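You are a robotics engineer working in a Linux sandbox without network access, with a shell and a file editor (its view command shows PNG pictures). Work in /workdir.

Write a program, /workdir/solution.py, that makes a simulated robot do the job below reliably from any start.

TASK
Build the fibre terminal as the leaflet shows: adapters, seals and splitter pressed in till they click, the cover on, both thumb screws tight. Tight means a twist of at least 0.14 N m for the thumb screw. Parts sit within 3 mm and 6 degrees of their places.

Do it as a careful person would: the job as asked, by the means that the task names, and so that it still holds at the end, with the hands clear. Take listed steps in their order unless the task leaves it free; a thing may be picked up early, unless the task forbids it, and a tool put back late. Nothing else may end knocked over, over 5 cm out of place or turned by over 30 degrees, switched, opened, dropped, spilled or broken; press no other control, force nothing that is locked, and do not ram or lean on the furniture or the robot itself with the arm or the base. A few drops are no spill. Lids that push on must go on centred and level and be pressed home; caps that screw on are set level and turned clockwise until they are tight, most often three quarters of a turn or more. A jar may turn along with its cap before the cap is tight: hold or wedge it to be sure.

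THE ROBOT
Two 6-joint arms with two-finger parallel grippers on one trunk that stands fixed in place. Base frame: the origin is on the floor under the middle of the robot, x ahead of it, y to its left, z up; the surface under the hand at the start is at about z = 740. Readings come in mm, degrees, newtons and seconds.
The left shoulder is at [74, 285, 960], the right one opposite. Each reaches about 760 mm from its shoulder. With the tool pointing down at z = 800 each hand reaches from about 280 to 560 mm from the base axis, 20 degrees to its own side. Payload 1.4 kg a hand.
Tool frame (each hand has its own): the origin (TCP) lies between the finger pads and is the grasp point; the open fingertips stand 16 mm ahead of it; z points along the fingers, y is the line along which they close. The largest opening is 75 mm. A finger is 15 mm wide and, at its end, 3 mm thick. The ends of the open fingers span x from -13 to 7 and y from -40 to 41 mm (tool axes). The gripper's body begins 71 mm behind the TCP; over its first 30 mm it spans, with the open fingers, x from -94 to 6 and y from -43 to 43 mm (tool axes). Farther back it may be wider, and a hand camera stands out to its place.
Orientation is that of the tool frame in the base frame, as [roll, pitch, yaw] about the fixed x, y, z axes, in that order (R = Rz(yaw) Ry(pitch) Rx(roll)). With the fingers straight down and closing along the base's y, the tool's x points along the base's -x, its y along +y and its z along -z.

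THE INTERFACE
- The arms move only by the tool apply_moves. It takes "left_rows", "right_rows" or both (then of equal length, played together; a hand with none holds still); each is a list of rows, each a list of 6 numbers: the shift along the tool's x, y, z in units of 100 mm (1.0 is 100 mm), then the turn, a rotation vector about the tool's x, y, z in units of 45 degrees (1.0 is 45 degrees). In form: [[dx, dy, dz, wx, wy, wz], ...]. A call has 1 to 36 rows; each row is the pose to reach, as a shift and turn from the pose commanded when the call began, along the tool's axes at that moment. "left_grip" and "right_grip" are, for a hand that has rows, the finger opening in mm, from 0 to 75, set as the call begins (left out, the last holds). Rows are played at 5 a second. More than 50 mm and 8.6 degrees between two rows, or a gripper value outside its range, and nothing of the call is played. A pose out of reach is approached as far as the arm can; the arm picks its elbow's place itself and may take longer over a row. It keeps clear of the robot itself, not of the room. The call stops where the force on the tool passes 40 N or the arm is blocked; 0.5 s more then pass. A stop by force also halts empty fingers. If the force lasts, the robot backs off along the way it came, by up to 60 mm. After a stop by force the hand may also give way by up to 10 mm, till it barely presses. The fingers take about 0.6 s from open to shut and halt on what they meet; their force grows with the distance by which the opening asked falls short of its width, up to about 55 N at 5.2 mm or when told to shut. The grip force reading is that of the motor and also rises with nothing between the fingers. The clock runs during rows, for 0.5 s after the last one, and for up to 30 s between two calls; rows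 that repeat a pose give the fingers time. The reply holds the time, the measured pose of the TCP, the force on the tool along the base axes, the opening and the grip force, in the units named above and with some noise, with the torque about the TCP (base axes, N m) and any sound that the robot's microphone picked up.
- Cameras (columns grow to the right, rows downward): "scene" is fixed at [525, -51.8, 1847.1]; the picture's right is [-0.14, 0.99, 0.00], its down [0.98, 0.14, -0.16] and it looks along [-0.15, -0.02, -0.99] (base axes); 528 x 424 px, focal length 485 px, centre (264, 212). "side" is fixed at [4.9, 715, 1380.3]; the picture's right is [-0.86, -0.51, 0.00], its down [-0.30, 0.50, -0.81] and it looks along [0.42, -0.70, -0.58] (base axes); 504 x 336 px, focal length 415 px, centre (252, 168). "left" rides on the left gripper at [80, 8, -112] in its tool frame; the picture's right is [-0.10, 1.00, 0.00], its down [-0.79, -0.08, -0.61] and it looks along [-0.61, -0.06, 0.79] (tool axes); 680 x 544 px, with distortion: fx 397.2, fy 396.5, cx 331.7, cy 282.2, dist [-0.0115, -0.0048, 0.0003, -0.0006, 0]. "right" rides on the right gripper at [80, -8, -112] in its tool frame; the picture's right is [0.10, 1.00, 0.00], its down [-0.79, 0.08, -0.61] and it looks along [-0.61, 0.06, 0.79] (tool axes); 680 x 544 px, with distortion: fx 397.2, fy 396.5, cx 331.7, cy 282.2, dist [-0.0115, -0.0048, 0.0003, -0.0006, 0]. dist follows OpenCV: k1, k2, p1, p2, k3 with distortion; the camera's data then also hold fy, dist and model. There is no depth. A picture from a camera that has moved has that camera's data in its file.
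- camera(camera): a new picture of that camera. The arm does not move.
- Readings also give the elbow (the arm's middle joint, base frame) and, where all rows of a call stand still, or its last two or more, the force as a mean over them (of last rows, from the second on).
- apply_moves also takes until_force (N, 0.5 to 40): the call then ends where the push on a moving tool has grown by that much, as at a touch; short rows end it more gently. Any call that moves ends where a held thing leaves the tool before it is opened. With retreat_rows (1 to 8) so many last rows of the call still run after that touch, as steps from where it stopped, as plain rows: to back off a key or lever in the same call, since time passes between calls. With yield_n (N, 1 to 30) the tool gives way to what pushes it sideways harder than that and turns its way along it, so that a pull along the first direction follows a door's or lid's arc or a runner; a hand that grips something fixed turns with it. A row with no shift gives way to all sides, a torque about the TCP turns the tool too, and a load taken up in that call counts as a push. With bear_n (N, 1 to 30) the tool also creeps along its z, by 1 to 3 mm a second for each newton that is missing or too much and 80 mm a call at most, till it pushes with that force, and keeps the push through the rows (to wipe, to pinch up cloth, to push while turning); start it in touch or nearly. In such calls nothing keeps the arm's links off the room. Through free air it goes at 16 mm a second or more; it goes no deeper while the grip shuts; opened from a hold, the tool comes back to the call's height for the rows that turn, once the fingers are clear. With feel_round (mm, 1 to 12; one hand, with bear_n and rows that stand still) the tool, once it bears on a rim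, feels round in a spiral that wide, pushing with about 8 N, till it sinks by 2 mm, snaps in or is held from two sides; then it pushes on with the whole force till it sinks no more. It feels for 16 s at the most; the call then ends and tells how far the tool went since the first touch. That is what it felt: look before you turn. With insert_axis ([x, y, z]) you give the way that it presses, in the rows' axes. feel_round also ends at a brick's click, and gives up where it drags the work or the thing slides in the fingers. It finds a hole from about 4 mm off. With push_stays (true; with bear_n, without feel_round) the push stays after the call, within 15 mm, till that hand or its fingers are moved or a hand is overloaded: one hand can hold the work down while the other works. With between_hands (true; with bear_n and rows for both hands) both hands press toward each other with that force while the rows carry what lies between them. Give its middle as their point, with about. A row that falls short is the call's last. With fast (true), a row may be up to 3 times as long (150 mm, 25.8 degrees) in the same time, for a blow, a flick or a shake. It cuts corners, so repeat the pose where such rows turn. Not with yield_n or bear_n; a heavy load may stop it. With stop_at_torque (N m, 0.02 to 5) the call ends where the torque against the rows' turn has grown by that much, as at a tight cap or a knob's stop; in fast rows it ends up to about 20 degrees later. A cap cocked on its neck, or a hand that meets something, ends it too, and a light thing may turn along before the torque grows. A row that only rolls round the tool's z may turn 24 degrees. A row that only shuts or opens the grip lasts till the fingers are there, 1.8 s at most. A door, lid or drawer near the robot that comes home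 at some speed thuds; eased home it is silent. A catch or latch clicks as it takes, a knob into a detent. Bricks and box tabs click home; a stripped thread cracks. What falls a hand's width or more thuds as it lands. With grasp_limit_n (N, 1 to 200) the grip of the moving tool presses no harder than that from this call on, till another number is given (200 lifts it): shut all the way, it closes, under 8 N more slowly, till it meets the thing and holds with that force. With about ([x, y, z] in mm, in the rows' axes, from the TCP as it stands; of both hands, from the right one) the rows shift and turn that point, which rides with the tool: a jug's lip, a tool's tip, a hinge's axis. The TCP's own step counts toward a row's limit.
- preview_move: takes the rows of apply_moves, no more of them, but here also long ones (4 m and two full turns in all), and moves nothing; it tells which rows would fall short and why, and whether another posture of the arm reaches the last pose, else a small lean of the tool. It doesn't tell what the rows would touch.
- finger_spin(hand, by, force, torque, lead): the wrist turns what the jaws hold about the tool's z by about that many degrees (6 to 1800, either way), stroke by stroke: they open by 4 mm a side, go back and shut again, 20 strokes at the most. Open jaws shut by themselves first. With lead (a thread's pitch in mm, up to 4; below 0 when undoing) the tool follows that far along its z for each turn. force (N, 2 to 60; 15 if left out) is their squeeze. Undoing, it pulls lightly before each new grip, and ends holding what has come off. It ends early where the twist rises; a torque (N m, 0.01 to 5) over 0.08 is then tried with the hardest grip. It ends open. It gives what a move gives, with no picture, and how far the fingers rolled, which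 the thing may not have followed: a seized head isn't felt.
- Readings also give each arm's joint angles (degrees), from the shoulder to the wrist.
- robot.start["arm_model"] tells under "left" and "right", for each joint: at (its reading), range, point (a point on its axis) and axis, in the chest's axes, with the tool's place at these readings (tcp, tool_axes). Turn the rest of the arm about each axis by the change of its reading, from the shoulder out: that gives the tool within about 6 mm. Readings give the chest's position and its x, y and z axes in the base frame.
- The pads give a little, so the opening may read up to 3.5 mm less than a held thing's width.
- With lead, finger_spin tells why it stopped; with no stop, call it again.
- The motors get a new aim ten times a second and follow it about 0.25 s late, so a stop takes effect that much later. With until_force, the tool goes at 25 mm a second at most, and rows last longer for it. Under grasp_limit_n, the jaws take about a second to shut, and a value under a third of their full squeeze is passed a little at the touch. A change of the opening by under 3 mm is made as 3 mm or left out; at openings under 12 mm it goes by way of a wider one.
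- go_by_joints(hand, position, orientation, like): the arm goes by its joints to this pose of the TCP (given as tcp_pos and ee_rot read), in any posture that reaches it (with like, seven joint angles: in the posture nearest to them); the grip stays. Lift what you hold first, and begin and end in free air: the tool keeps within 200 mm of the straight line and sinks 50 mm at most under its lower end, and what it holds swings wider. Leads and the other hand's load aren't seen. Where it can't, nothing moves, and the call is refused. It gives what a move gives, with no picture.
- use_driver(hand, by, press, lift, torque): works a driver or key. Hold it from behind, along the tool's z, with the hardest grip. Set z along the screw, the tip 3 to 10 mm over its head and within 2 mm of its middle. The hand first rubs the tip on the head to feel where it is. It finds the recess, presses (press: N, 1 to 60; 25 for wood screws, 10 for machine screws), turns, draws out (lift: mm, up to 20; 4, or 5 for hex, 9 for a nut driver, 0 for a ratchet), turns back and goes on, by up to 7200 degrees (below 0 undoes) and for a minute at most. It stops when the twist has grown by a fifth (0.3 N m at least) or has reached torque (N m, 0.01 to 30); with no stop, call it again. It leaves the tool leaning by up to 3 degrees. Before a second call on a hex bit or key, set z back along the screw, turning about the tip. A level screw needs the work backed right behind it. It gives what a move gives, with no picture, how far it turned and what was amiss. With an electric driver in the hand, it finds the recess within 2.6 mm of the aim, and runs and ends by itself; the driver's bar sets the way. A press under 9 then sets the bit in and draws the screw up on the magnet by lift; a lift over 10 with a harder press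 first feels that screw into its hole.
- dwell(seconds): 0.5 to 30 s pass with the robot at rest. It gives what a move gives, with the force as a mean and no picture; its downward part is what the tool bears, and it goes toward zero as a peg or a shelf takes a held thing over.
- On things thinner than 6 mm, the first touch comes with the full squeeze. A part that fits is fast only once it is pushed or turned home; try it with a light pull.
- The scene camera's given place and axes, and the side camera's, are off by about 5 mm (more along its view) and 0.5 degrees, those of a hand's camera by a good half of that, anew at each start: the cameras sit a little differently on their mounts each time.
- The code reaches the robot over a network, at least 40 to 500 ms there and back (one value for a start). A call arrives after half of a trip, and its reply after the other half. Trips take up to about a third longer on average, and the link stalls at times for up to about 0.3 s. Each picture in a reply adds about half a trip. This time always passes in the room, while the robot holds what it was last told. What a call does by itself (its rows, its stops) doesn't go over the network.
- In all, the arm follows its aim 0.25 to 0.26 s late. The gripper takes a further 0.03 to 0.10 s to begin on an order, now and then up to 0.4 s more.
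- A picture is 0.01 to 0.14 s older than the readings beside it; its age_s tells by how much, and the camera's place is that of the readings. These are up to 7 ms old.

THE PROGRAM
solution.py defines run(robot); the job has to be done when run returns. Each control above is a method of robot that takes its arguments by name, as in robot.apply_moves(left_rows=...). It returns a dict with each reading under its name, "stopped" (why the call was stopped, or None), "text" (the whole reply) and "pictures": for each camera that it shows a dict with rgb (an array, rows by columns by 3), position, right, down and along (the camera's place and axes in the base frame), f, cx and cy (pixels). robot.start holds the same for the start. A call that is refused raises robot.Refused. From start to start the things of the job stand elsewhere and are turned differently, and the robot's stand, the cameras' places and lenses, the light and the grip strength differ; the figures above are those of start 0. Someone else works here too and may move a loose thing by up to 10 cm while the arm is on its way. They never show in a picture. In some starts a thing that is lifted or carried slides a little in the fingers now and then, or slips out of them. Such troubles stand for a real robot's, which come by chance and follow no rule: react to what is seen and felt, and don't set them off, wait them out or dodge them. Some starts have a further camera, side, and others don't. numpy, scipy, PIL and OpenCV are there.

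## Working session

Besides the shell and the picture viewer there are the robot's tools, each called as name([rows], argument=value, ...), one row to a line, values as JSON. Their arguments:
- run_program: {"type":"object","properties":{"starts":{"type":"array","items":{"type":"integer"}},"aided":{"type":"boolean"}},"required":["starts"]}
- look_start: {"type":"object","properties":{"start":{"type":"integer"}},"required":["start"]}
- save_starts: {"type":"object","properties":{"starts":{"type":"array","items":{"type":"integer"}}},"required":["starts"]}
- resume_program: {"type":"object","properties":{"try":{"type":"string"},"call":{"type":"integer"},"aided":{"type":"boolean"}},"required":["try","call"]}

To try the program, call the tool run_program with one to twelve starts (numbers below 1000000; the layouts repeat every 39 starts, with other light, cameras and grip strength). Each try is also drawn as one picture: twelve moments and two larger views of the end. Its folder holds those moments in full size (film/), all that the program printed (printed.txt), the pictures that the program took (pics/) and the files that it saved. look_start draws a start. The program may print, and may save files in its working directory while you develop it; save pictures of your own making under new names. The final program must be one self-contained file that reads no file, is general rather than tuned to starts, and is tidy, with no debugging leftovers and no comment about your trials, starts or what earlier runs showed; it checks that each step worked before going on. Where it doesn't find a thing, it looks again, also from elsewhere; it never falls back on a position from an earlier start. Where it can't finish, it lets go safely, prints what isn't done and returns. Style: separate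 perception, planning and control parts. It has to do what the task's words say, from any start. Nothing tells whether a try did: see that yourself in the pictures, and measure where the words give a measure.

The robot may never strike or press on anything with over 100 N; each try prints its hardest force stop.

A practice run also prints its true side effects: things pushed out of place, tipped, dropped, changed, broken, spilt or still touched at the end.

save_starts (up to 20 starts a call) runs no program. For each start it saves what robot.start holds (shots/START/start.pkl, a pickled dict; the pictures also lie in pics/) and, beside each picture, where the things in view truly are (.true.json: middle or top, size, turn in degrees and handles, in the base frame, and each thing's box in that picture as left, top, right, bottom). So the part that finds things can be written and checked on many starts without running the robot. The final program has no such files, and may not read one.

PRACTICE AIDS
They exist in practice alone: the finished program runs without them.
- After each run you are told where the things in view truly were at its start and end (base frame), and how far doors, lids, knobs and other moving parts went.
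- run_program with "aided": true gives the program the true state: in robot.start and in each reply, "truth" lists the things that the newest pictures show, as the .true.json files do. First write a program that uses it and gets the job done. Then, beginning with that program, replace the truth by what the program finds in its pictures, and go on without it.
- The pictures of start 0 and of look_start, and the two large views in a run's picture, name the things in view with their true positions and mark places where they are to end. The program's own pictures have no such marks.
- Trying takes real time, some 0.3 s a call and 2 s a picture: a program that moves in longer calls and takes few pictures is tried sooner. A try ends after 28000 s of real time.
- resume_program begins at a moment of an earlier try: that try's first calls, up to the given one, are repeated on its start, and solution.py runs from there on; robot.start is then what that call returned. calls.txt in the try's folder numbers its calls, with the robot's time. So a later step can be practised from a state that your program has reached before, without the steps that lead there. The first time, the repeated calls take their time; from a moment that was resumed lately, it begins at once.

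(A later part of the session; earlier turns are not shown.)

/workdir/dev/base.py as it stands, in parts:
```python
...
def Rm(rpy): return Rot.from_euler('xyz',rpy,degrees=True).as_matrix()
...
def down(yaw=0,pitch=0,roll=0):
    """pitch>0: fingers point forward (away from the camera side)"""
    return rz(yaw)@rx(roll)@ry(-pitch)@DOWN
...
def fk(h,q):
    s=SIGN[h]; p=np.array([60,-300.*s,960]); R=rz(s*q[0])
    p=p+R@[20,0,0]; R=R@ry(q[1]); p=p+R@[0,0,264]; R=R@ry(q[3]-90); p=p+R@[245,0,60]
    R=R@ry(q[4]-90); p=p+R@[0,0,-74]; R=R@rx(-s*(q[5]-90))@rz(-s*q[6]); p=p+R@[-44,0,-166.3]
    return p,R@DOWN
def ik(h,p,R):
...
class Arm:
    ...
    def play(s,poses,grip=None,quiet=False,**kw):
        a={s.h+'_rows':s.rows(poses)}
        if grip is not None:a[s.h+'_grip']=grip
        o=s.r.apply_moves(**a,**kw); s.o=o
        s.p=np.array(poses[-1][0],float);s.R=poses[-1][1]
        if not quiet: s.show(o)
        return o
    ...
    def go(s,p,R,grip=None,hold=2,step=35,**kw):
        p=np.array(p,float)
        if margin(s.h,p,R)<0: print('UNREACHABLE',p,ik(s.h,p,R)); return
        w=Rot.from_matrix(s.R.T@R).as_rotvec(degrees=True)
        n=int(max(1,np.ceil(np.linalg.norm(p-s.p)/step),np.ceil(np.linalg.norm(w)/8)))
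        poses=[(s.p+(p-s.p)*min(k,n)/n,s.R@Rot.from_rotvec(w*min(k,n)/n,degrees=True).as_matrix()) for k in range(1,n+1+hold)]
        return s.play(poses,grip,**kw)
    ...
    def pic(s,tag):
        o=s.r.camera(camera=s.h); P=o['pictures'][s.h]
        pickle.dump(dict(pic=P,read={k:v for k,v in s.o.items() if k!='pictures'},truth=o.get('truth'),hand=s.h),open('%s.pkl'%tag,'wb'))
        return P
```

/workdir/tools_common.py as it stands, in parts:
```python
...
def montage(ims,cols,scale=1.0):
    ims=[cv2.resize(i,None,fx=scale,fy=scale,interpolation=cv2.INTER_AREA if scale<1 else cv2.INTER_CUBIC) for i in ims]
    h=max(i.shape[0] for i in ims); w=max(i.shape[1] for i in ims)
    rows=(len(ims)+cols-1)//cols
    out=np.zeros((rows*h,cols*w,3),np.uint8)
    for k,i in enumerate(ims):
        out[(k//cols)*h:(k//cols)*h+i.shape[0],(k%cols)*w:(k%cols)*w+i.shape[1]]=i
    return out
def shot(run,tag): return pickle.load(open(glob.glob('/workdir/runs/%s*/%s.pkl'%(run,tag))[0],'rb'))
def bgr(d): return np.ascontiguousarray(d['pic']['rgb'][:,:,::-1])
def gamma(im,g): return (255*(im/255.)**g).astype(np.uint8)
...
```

View /workdir/tmp/a.png

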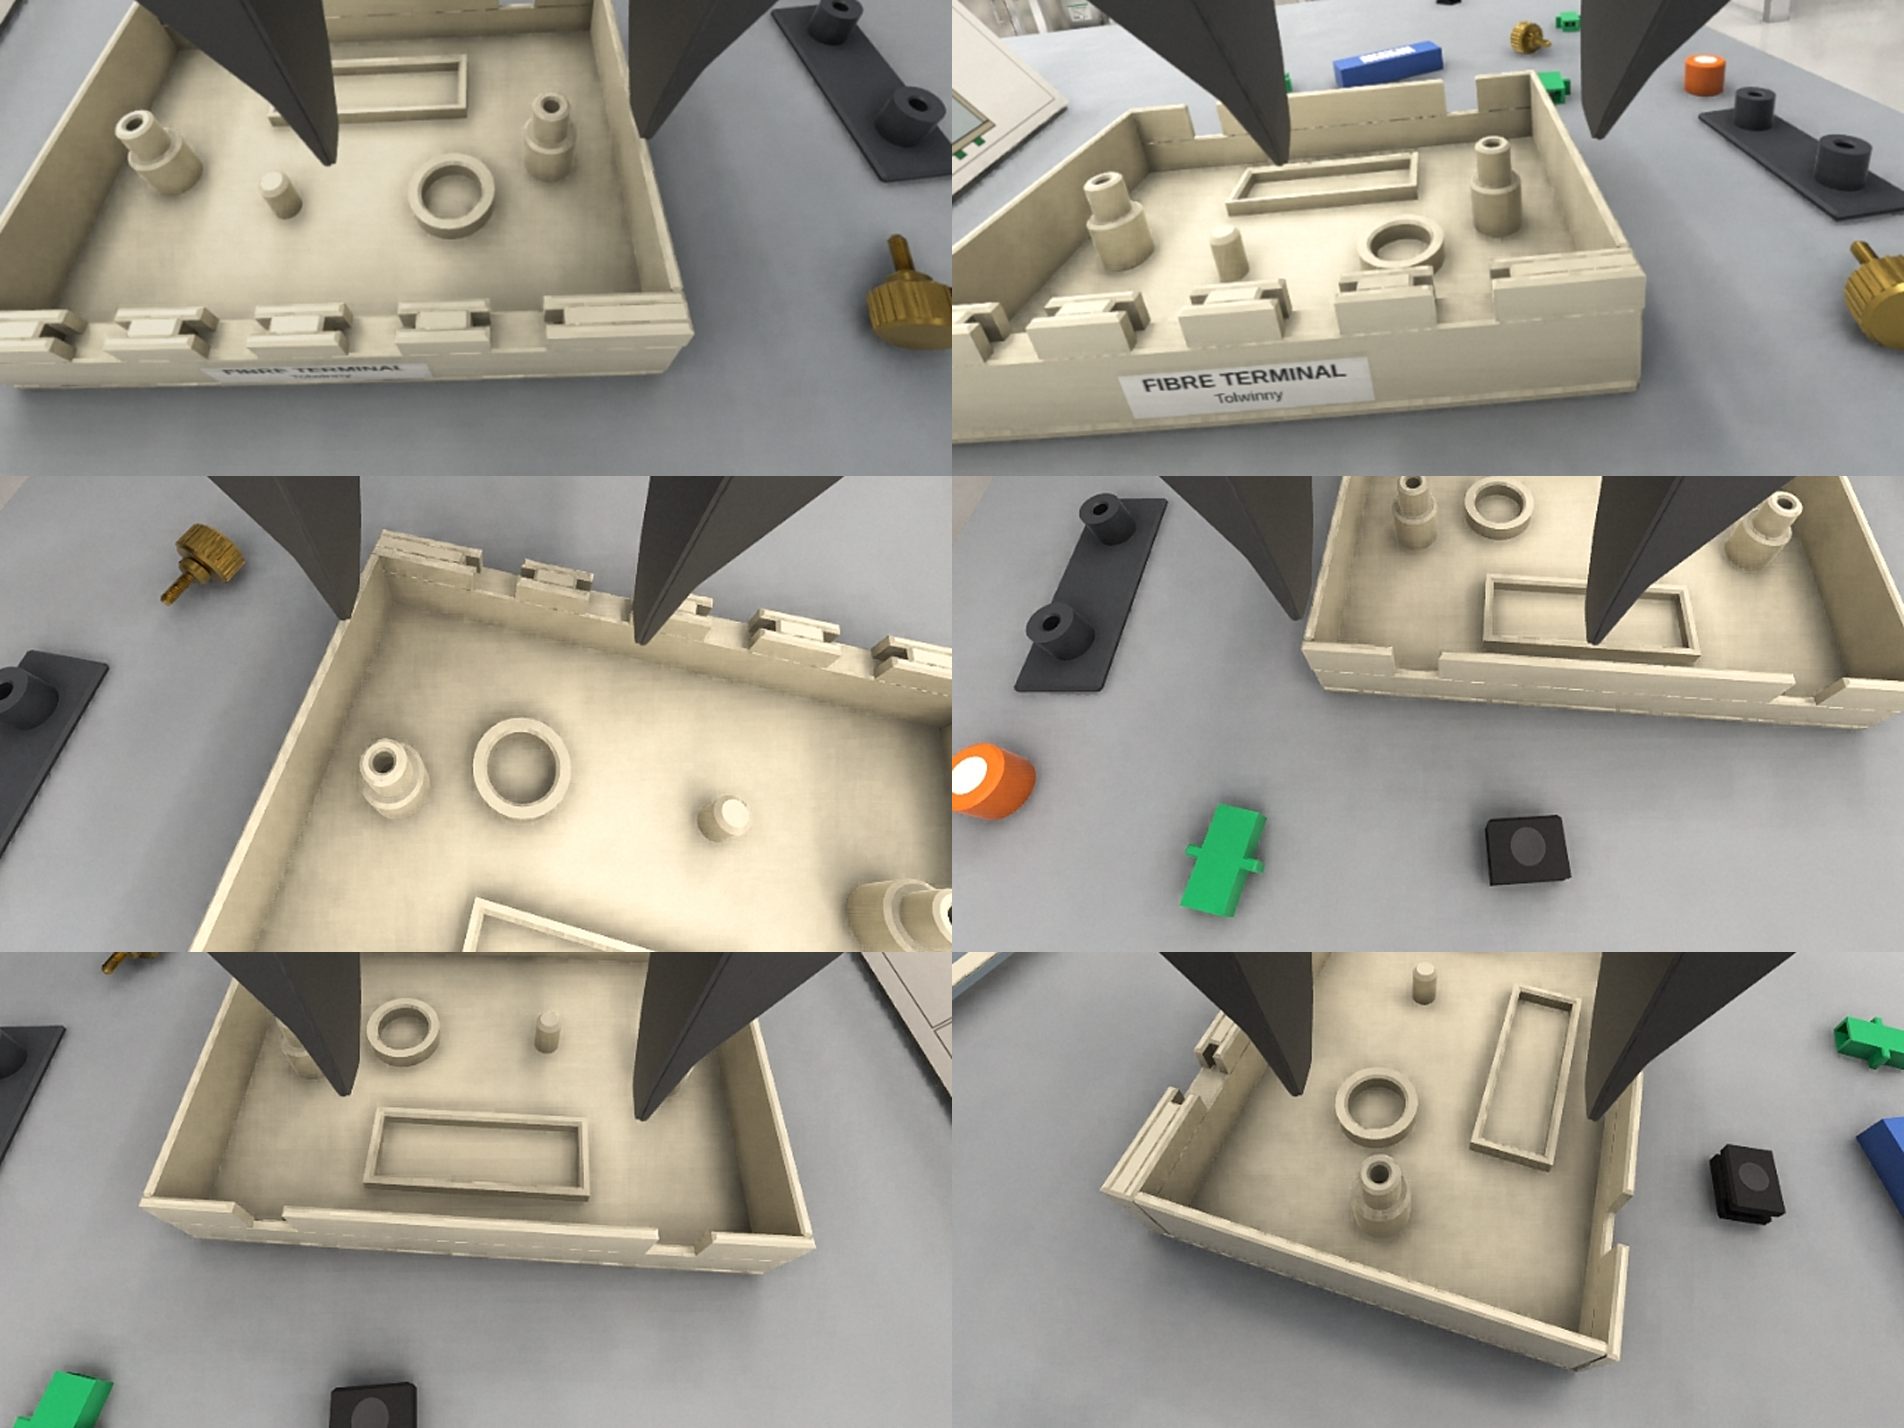

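View /workdir/tmp/b.png

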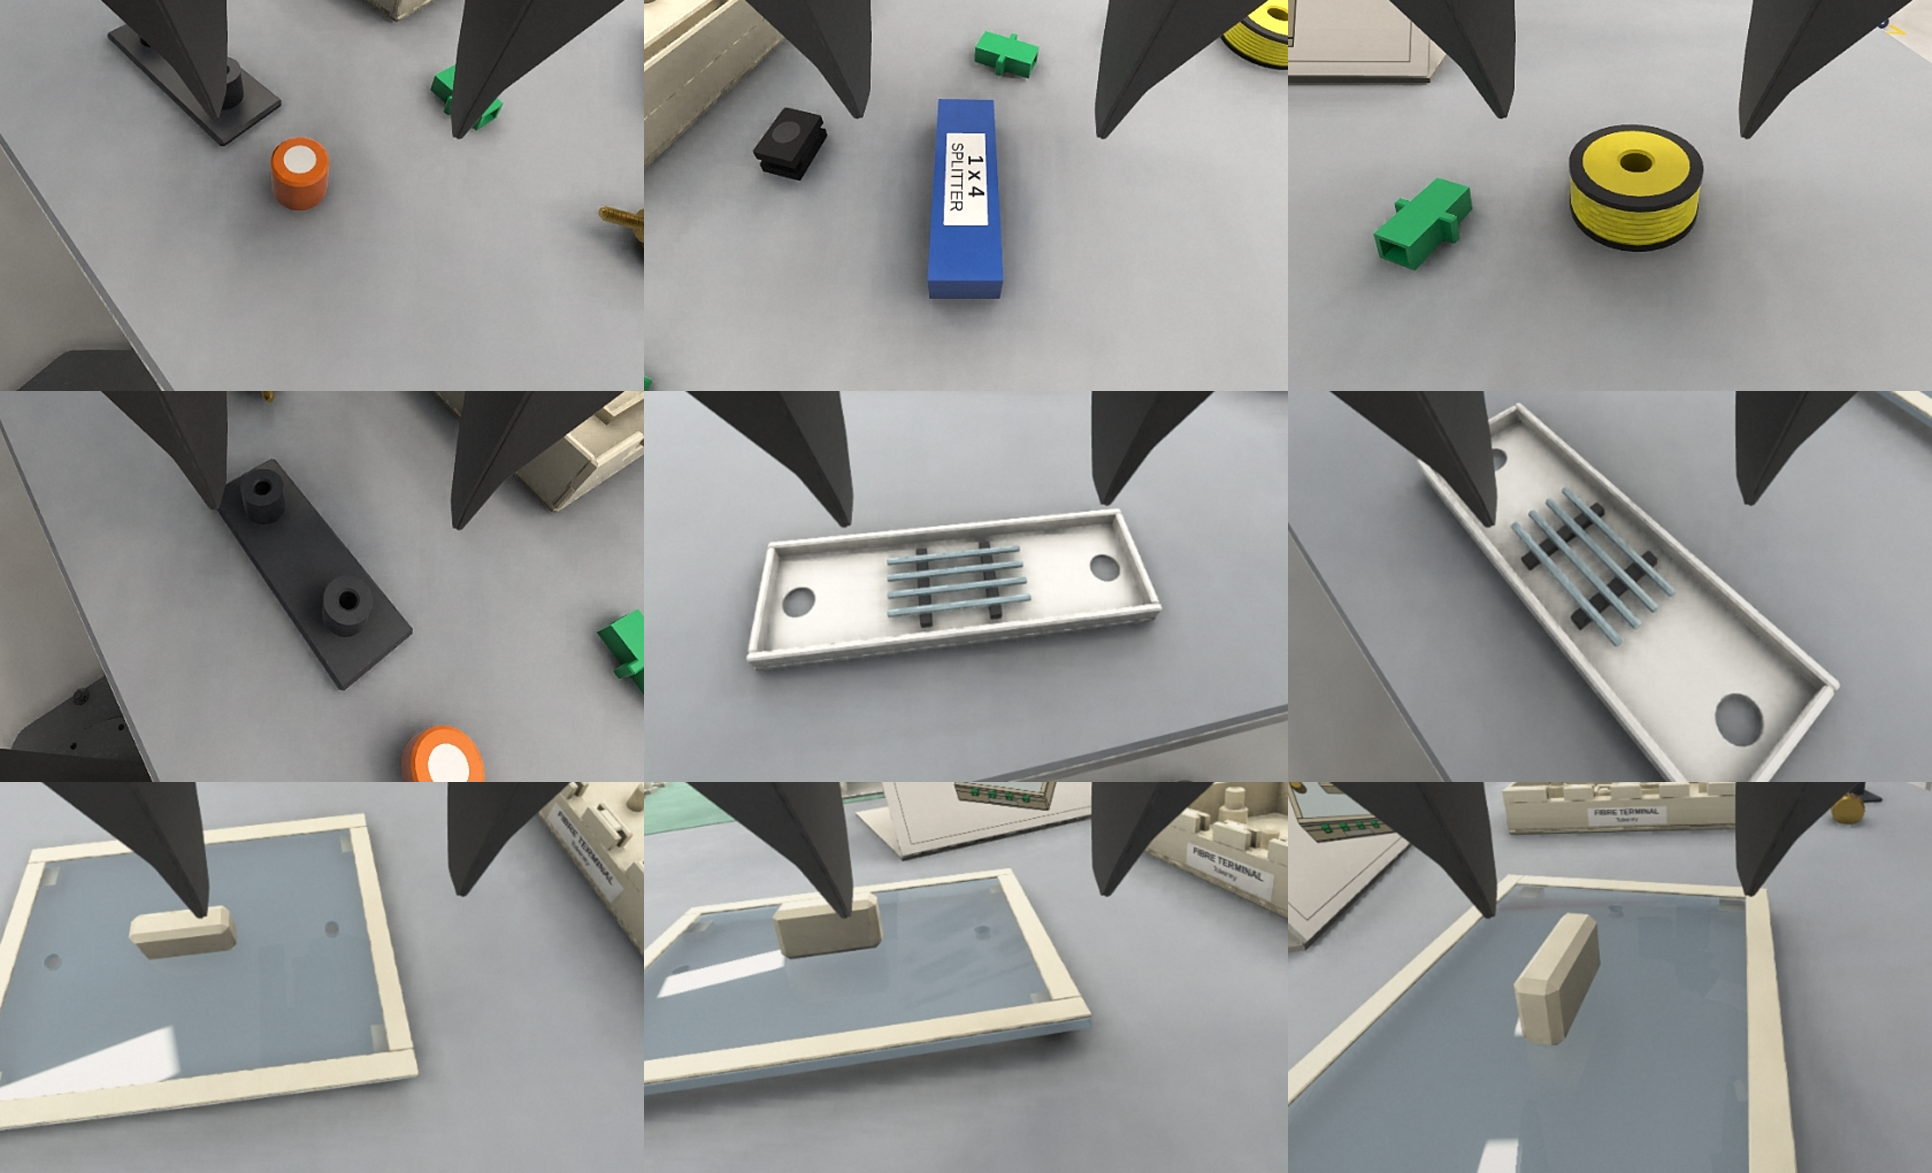

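```bash
cd /workdir; cat > solution.py <<'E'
import sys,time; sys.path.insert(0,'/workdir/dev')
from base import *
def run(robot):
    t0=time.time()
    L=Arm(robot,'left',None);R=Arm(robot,'right',None)
    L.go([350,200,950],down(-20,20))
    R.go([380,-80,880],down(0))
    L.go([380,20,870],down(-90,68),grip=75); L.pic('g0')
    L.go([400,120,930],down(-90,68)); L.pic('g1')
    R.go(R.p,R.R,grip=0,hold=6); L.pic('g2'); R.pic('g2r')
    L.go([380,20,870],down(-90,68)); L.pic('g3')
    L.go([400,120,900],down(-90,68))
    R.go([380,-80,880],down(90));L.pic('g4')
    L.go([380,20,870],down(-90,68)); L.pic('g5')
    R.go(R.p,R.R,grip=30,hold=6); L.pic('g6'); R.pic('g6r')
    L.go([350,250,950],down(-20,20))
    print('real',time.time()-t0); t0=time.time()
    R.go([420,-150,830],down(20),grip=30)
    log=[]
    q0=ik('right',R.p,R.R)
    for j in (0,1,3,4,5,6):
        for a in list(np.arange(0.25,1.3,0.25))+list(np.arange(1.0,-1.3,-0.25))+list(np.arange(-1.0,0.1,0.25)):
            q=q0.copy();q[j]+=a
            o=R.play([fk('right',q)]*2,quiet=True)
            log.append((j,a,q,o['right_tcp_pos'],o['right_ee_rot'],o['right_joint angles'],o['right_force'],o['right_ft_torque'],o['time_s']))
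    pickle.dump(log,open('fric.pkl','wb'))
    print('real',time.time()-t0,len(log))
    print(robot.preview_move(right_rows=[[0,0,0.1,0,0,0],[-2,0,0,0,0,0]])['text'])
    o=R.play([(R.p+[40*k,0,0],R.R) for k in range(1,6)]);print(o['text'])
E
```

```text
(no output)
```

run_program(starts=[0])

```text
start 0: the program ran to its end; ended at 202 s after 143 calls; force stops 0; side effects: none; picture: runs/007_start0/film.png
truly, at the start (base frame, mm): terminal case middle [476.0, -23.0, 758.0], turned 175.0 degrees; slack spool middle [583.0, -327.0, 749.0], turned 158.0 degrees; desiccant capsule middle [274.0, -118.0, 749.0], turned -65.0 degrees; splice deck middle [279.0, 275.0, 746.0], turned 86.0 degrees; terminal cover middle [506.0, 254.0, 757.0], turned -104.0 degrees; flanged adapter middle [299.0, -274.0, 745.0], turned 168.0 degrees; flanged adapter middle [522.0, -203.0, 745.0], turned -5.0 degrees; flanged adapter middle [566.0, -261.0, 745.0], turned -109.0 degrees; flanged adapter middle [353.0, -139.0, 745.0], turned -11.0 degrees; cable seal middle [381.0, -417.0, 746.0], turned -51.0 degrees; cable seal middle [443.0, -137.0, 746.0], turned 3.0 degrees; splitter cassette middle [445.0, -207.0, 748.0], turned -162.0 degrees; thumb screw middle [342.0, -215.0, 750.0], turned 26.0 degrees; thumb screw middle [314.0, 42.0, 750.0], turned 162.0 degrees; screw holder middle [280.0, -40.0, 749.0], turned -90.0 degrees
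truly, at the end (base frame, mm): terminal case middle [476.0, -23.0, 758.0], turned 175.0 degrees; slack spool middle [583.0, -327.0, 749.0], turned 158.0 degrees; desiccant capsule middle [274.0, -118.0, 749.0], turned -65.0 degrees; splice deck middle [279.0, 275.0, 746.0], turned 86.0 degrees; terminal cover middle [506.0, 254.0, 757.0], turned -104.0 degrees; flanged adapter middle [299.0, -274.0, 745.0], turned 168.0 degrees; flanged adapter middle [522.0, -203.0, 745.0], turned -5.0 degrees; flanged adapter middle [566.0, -261.0, 745.0], turned -109.0 degrees; flanged adapter middle [353.0, -139.0, 745.0], turned -11.0 degrees; cable seal middle [381.0, -417.0, 746.0], turned -51.0 degrees; cable seal middle [443.0, -137.0, 746.0], turned 3.0 degrees; splitter cassette middle [445.0, -207.0, 748.0], turned -162.0 degrees; thumb screw middle [342.0, -215.0, 750.0], turned 26.0 degrees; thumb screw middle [314.0, 42.0, 750.0], turned 162.0 degrees; leaflet middle [747.0, -7.0, 873.0], turned -86.0 degrees; screw holder middle [280.0, -40.0, 749.0], turned -90.0 degrees
 0.6 0.2] q [6.9, 16.3, 0.0, 113.5, 33.9, 23.4, -71.7] F [0.7, -1.3, -1.3] w 75.0 0.1  
r 14.5 cmd [380. -80. 880.] err [ 0.7 -0.5 -0.2] [ 0.2 -0.2  0. ] q [31.0, 36.7, 0.0, 78.8, 64.2, 89.9, 31.0] F [-0.7, -0.6, 0.3] w 0.0 42.5  
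l 17.9 cmd [380.  20. 870.] err [0.3 0.2 3.2] [-0.3 -0.2 -0. ] q [23.8, 21.9, 0.0, 126.7, -14.1, 31.8, -40.1] F [0.0, 0.4, 1.8] w 75.0 0.0  
l 20.6 cmd [400. 120. 900.] err [-0.1  0.6  0.8] [ 0.3 -0.2  0.2] q [7.1, 19.0, 0.0, 116.9, 26.6, 23.4, -71.3] F [-1.8, -0.5, -0.3] w 75.0 0.0  
r 24.4 cmd [380. -80. 880.] err [ 0.2 -0.1 -1.6] [-0.3  0.3 -0.2] q [39.5, 35.0, 0.0, 82.1, 63.4, 90.0, -50.3] F [1.6, 1.5, -0.6] w 0.0 42.5  
l 27.0 cmd [380.  20. 870.] err [-1.7  0.6  2.1] [-0.4 -0.3 -0.1] q [23.9, 21.7, 0.0, 127.4, -14.8, 31.8, -39.9] F [1.1, 1.2, 1.7] w 75.0 0.1  
r 30.2 cmd [380. -80. 880.] err [-0.1 -0.5 -1.3] [-0.1  0.2 -0.1] q [39.4, 34.7, 0.0, 82.4, 63.2, 90.0, -50.5] F [-0.5, -0.5, -0.5] w 30.1 0.0  
l 35.1 cmd [350. 250. 950.] err [-2.4 -0.4 -1.1] [-0.1  0.2 -0.5] q [9.3, -3.8, 0.0, 115.2, 49.1, 86.1, -10.5] F [-2.0, 0.0, -0.6] w 75.0 0.0  
real 26.547147035598755
r 38.3 cmd [ 420. -150.  830.] err [ 0.3 -0.1  2.9] [-0.1 -0.1  0.2] q [22.4, 41.7, 0.0, 81.4, 56.8, 90.1, 2.2] F [-0.2, -0.2, 0.6] w 30.1 0.0  
real 87.09606790542603 120
right hand would fall short: row 2 (row 2: joint 4 at its end (1 is at the shoulder); short by 108.0 mm and 0.0 degrees; no clear posture reaches the last pose from here)
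r 202.0 cmd [ 620. -150.  830.] err [-87.5   6.7   1.5] [ 1.3 -4.2 -0.2] q [18.5, 75.4, 0.0, 17.4, 82.8, 90.1, -1.3] F [-4.6, 0.1, -0.6] w 30.1 0.0  
time_s: 202.0
left_tcp_pos: [348.9, 250.4, 950.1]
left_ee_rot: [-179.9, 20.0, 159.9]
left_force: [0.0, 0.0, 0.4]
left_ft_torque: [0.01, -0.02, -0.02]
left_grip_width: 75.0
left_grasp_force: 0.0
left_joint angles: [9.1, -3.7, 0.0, 114.8, 49.2, 86.1, -10.4]
left_elbow: [63.1, 299.9, 1223.3]
right_tcp_pos: [532.5, -143.3, 831.5]
right_ee_rot: [-179.8, 4.4, -160.2]
right_force: [-4.6, 0.1, -0.6]
right_ft_torque: [0.1, -0.41, -0.04]
right_grip_width: 30.1
right_grasp_force: 0.0
right_joint angles: [18.5, 75.4, 0.0, 17.4, 82.8, 90.1, -1.3]
right_elbow: [321.1, -212.9, 1026.9]
right hand out of reach, approached as far as the arm can: row 3 (row 3: joint 4 at its end (1 is at the shoulder); short by 24.0 mm and 0.0 degrees)
right joints allow a turn about the tool's z of: [120.0, -120.0]
chest position: [0.0, 0.0, 959.8]
chest axes: [[1.0, 0.0, 0.0], [0.0, 1.0, 0.0], [0.0, 0.0, 1.0]]
```

```bash
cd /workdir; python3 -c "
from tools_common import *
import sys; sys.path.insert(0,'dev')
from base import *
ims=[gamma(bgr(shot('007',t)),0.7)[::-1,::-1] for t in ('g0','g1','g3','g4','g5','g2r')]
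cv2.imwrite('tmp/a.png',montage(ims,3,1.0))
log=pickle.load(open('runs/007_start0/fric.pkl','rb'))
for j in (0,1,3,4,5,6):
    rows=[l for l in log if l[0]==j]
    print('J',j,' '.join('%.2f'%l[1] for l in rows))
    q0=rows[-1][2]
    print('   ',' '.join('%.2f'%(ik('right',l[3],Rm(l[4]))[j]-q0[j]) for l in rows))
    print('  others',np.round(ik('right',rows[-1][3],Rm(rows[-1][4]))-q0,2), rows[1][8]-rows[0][8])
"
```

```text
J 0 0.25 0.50 0.75 1.00 1.25 1.00 0.75 0.50 0.25 0.00 -0.25 -0.50 -0.75 -1.00 -1.25 -1.00 -0.75 -0.50 -0.25 0.00
    0.14 0.30 0.59 0.84 1.09 1.03 0.82 0.59 0.39 0.06 -0.11 -0.35 -0.57 -0.93 -1.08 -0.95 -0.83 -0.50 -0.32 0.02
  others [ 0.02 -0.13  0.   -0.09  0.22  0.1   0.12] 1.3999999999999986
J 1 0.25 0.50 0.75 1.00 1.25 1.00 0.75 0.50 0.25 0.00 -0.25 -0.50 -0.75 -1.00 -1.25 -1.00 -0.75 -0.50 -0.25 0.00
    -0.01 0.12 0.11 0.98 0.98 1.04 0.99 0.92 0.90 0.37 0.34 0.28 -0.17 -0.22 -1.09 -1.02 -0.80 -0.81 -0.54 -0.34
  others [-0.11 -0.34  0.    0.11 -0.17 -0.08  0.09] 1.2999999999999972
J 3 0.25 0.50 0.75 1.00 1.25 1.00 0.75 0.50 0.25 0.00 -0.25 -0.50 -0.75 -1.00 -1.25 -1.00 -0.75 -0.50 -0.25 0.00
    0.28 0.63 0.54 0.95 1.31 1.17 0.46 0.42 -0.19 0.00 -0.32 -0.17 -1.02 -1.61 -1.76 -1.53 -1.04 -0.67 -0.65 -0.42
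  others [-0.14  0.31  0.   -0.42  0.11 -0.1   0.06] 1.2999999999999972
J 4 0.25 0.50 0.75 1.00 1.25 1.00 0.75 0.50 0.25 0.00 -0.25 -0.50 -0.75 -1.00 -1.25 -1.00 -0.75 -0.50 -0.25 0.00
    -0.07 0.60 0.72 1.07 1.24 1.21 0.99 1.05 0.79 0.45 0.21 -0.02 -0.30 -0.70 -0.84 -0.86 -0.66 -0.67 -0.63 -0.51
  others [-0.1   0.11  0.    0.3  -0.51 -0.1   0.1 ] 1.3000000000000114
J 5 0.25 0.50 0.75 1.00 1.25 1.00 0.75 0.50 0.25 0.00 -0.25 -0.50 -0.75 -1.00 -1.25 -1.00 -0.75 -0.50 -0.25 0.00
    -0.10 0.29 0.29 0.79 0.79 0.80 0.80 0.39 0.40 0.10 -0.10 -0.10 -0.40 -0.69 -0.90 -0.90 -0.91 -0.90 -0.60 -0.30
  others [-0.15  0.18  0.   -0.4   0.3  -0.3   0.05] 1.4000000000000057
J 6 0.25 0.50 0.75 1.00 1.25 1.00 0.75 0.50 0.25 0.00 -0.25 -0.50 -0.75 -1.00 -1.25 -1.00 -0.75 -0.50 -0.25 0.00
    0.09 0.09 0.28 0.69 0.96 0.82 0.84 0.56 0.57 0.29 -0.00 -0.26 -0.52 -0.52 -0.81 -0.81 -0.71 -0.70 -0.46 -0.11
  others [-0.01  0.12  0.   -0.23  0.22 -0.   -0.11] 1.3000000000000114
```

View /workdir/tmp/a.png

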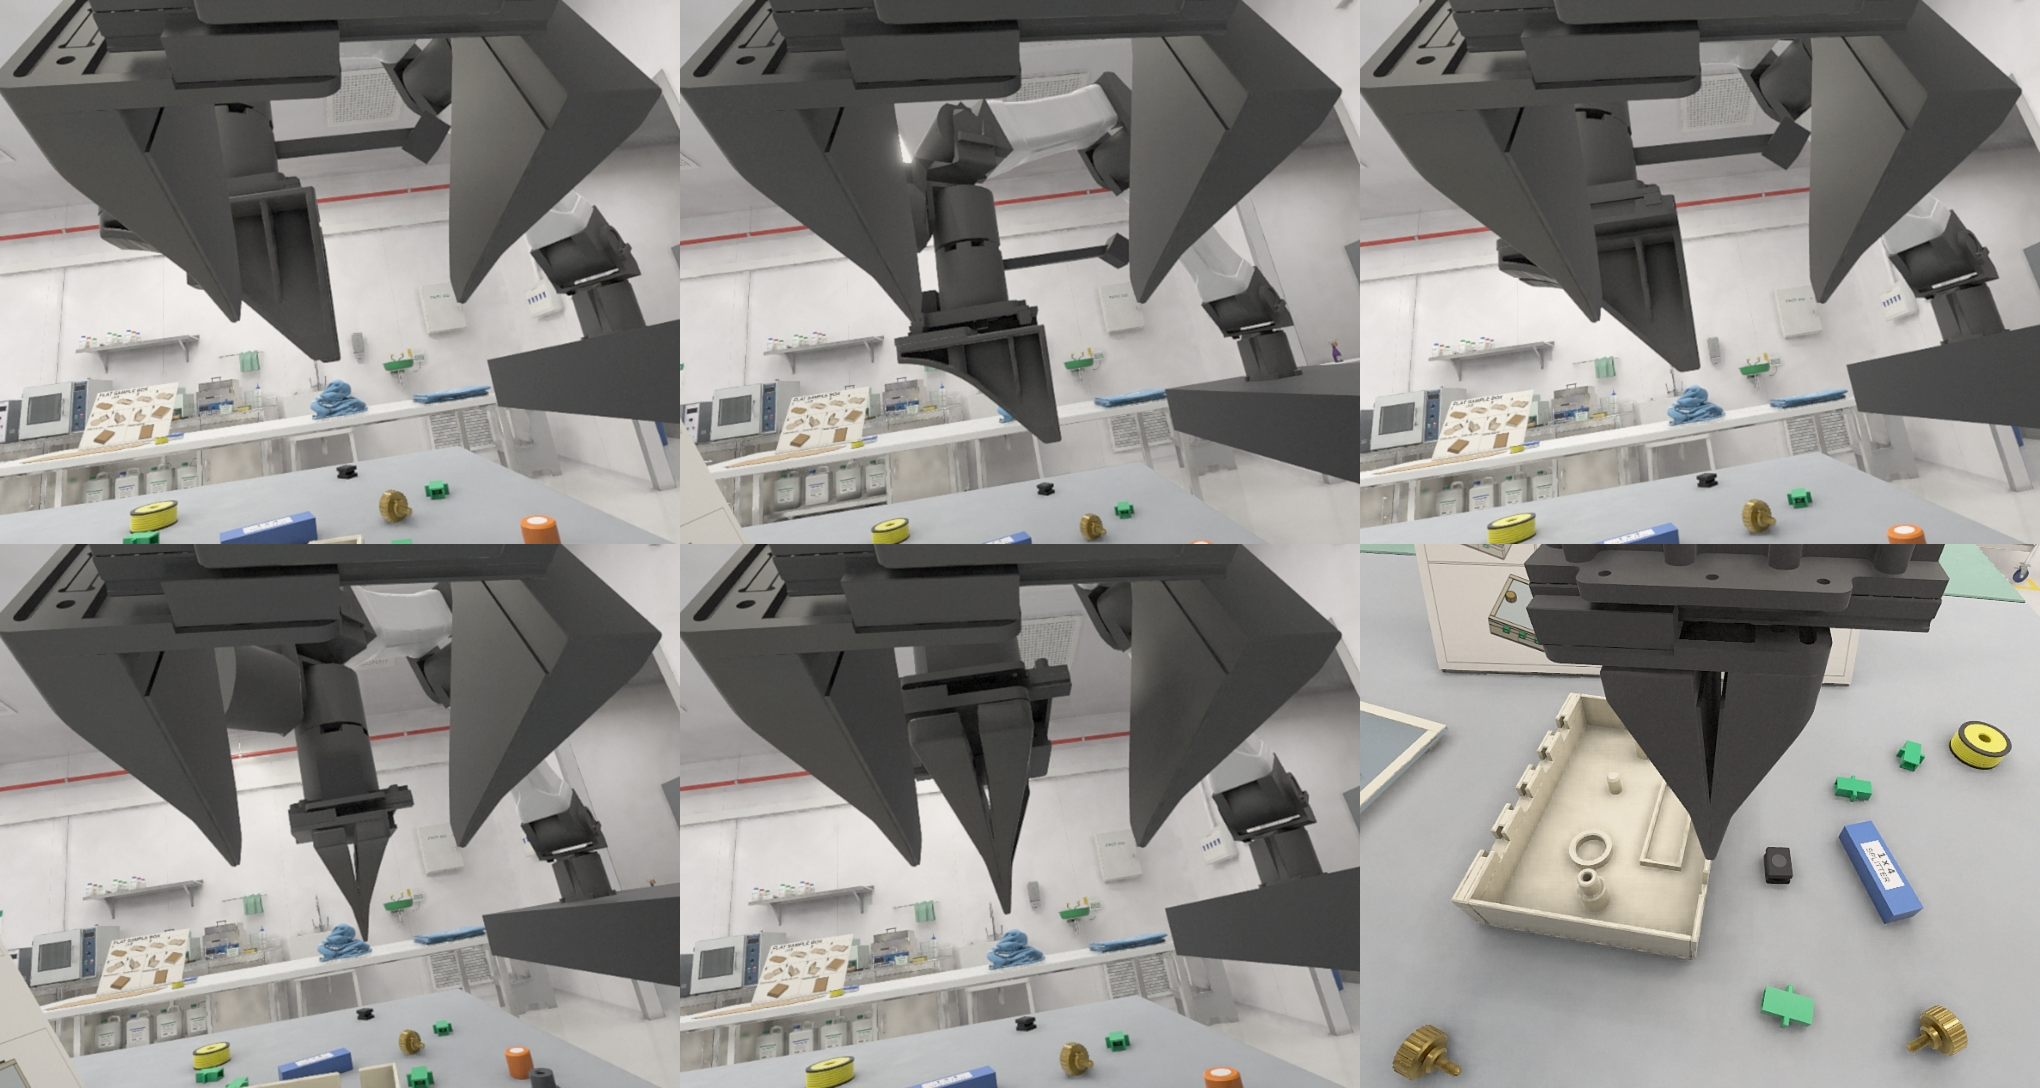

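```bash
cd /workdir; cat > solution.py <<'E'
import sys,time; sys.path.insert(0,'/workdir/dev')
from base import *
def run(robot):
    print('t0',time.time())
    R=Arm(robot,'right',None)
    log=[]
    def rec(tag,o):
        p=np.array(o['right_tcp_pos']);q=ik('right',p,Rm(o['right_ee_rot']));qc=ik('right',R.p,R.R)
        print('%-8s %6.1f'%(tag,o['time_s']),'e',np.round(p-R.p,1),'dq',np.round((q-qc)[[0,1,3,4,5,6]],2),o['right_force'])
    rec('go',R.go([420,-150,830],down(20),grip=30,hold=0,quiet=True))
    for k in range(8): rec('dwell',robot.dwell(seconds=0.5))
    for k in range(4): rec('dwell',robot.dwell(seconds=3))
    for k in range(4): rec('hold',R.play([(R.p,R.R)],quiet=True))
    rec('go',R.go([420,-150,800],down(20),hold=0,quiet=True))
    for k in range(6): rec('hold',R.play([(R.p,R.R)]*3,quiet=True))
    for k in range(3):
        rec('slowup',R.go(R.p+[0,0,20],R.R,step=1,hold=0,quiet=True))
        rec('dwell',robot.dwell(seconds=1))
        rec('slowdn',R.go(R.p+[0,0,-20],R.R,step=1,hold=0,quiet=True))
        rec('dwell',robot.dwell(seconds=1))
    for k in range(3):
        rec('midup',R.go(R.p+[0,0,20],R.R,step=4,hold=0,quiet=True))
        rec('middn',R.go(R.p+[0,0,-20],R.R,step=4,hold=0,quiet=True))
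    for k in range(10): rec('1mm',R.go(R.p+[0,0,-1],R.R,hold=0,quiet=True))
    print('t1',time.time())
E
```

```text
(no output)
```

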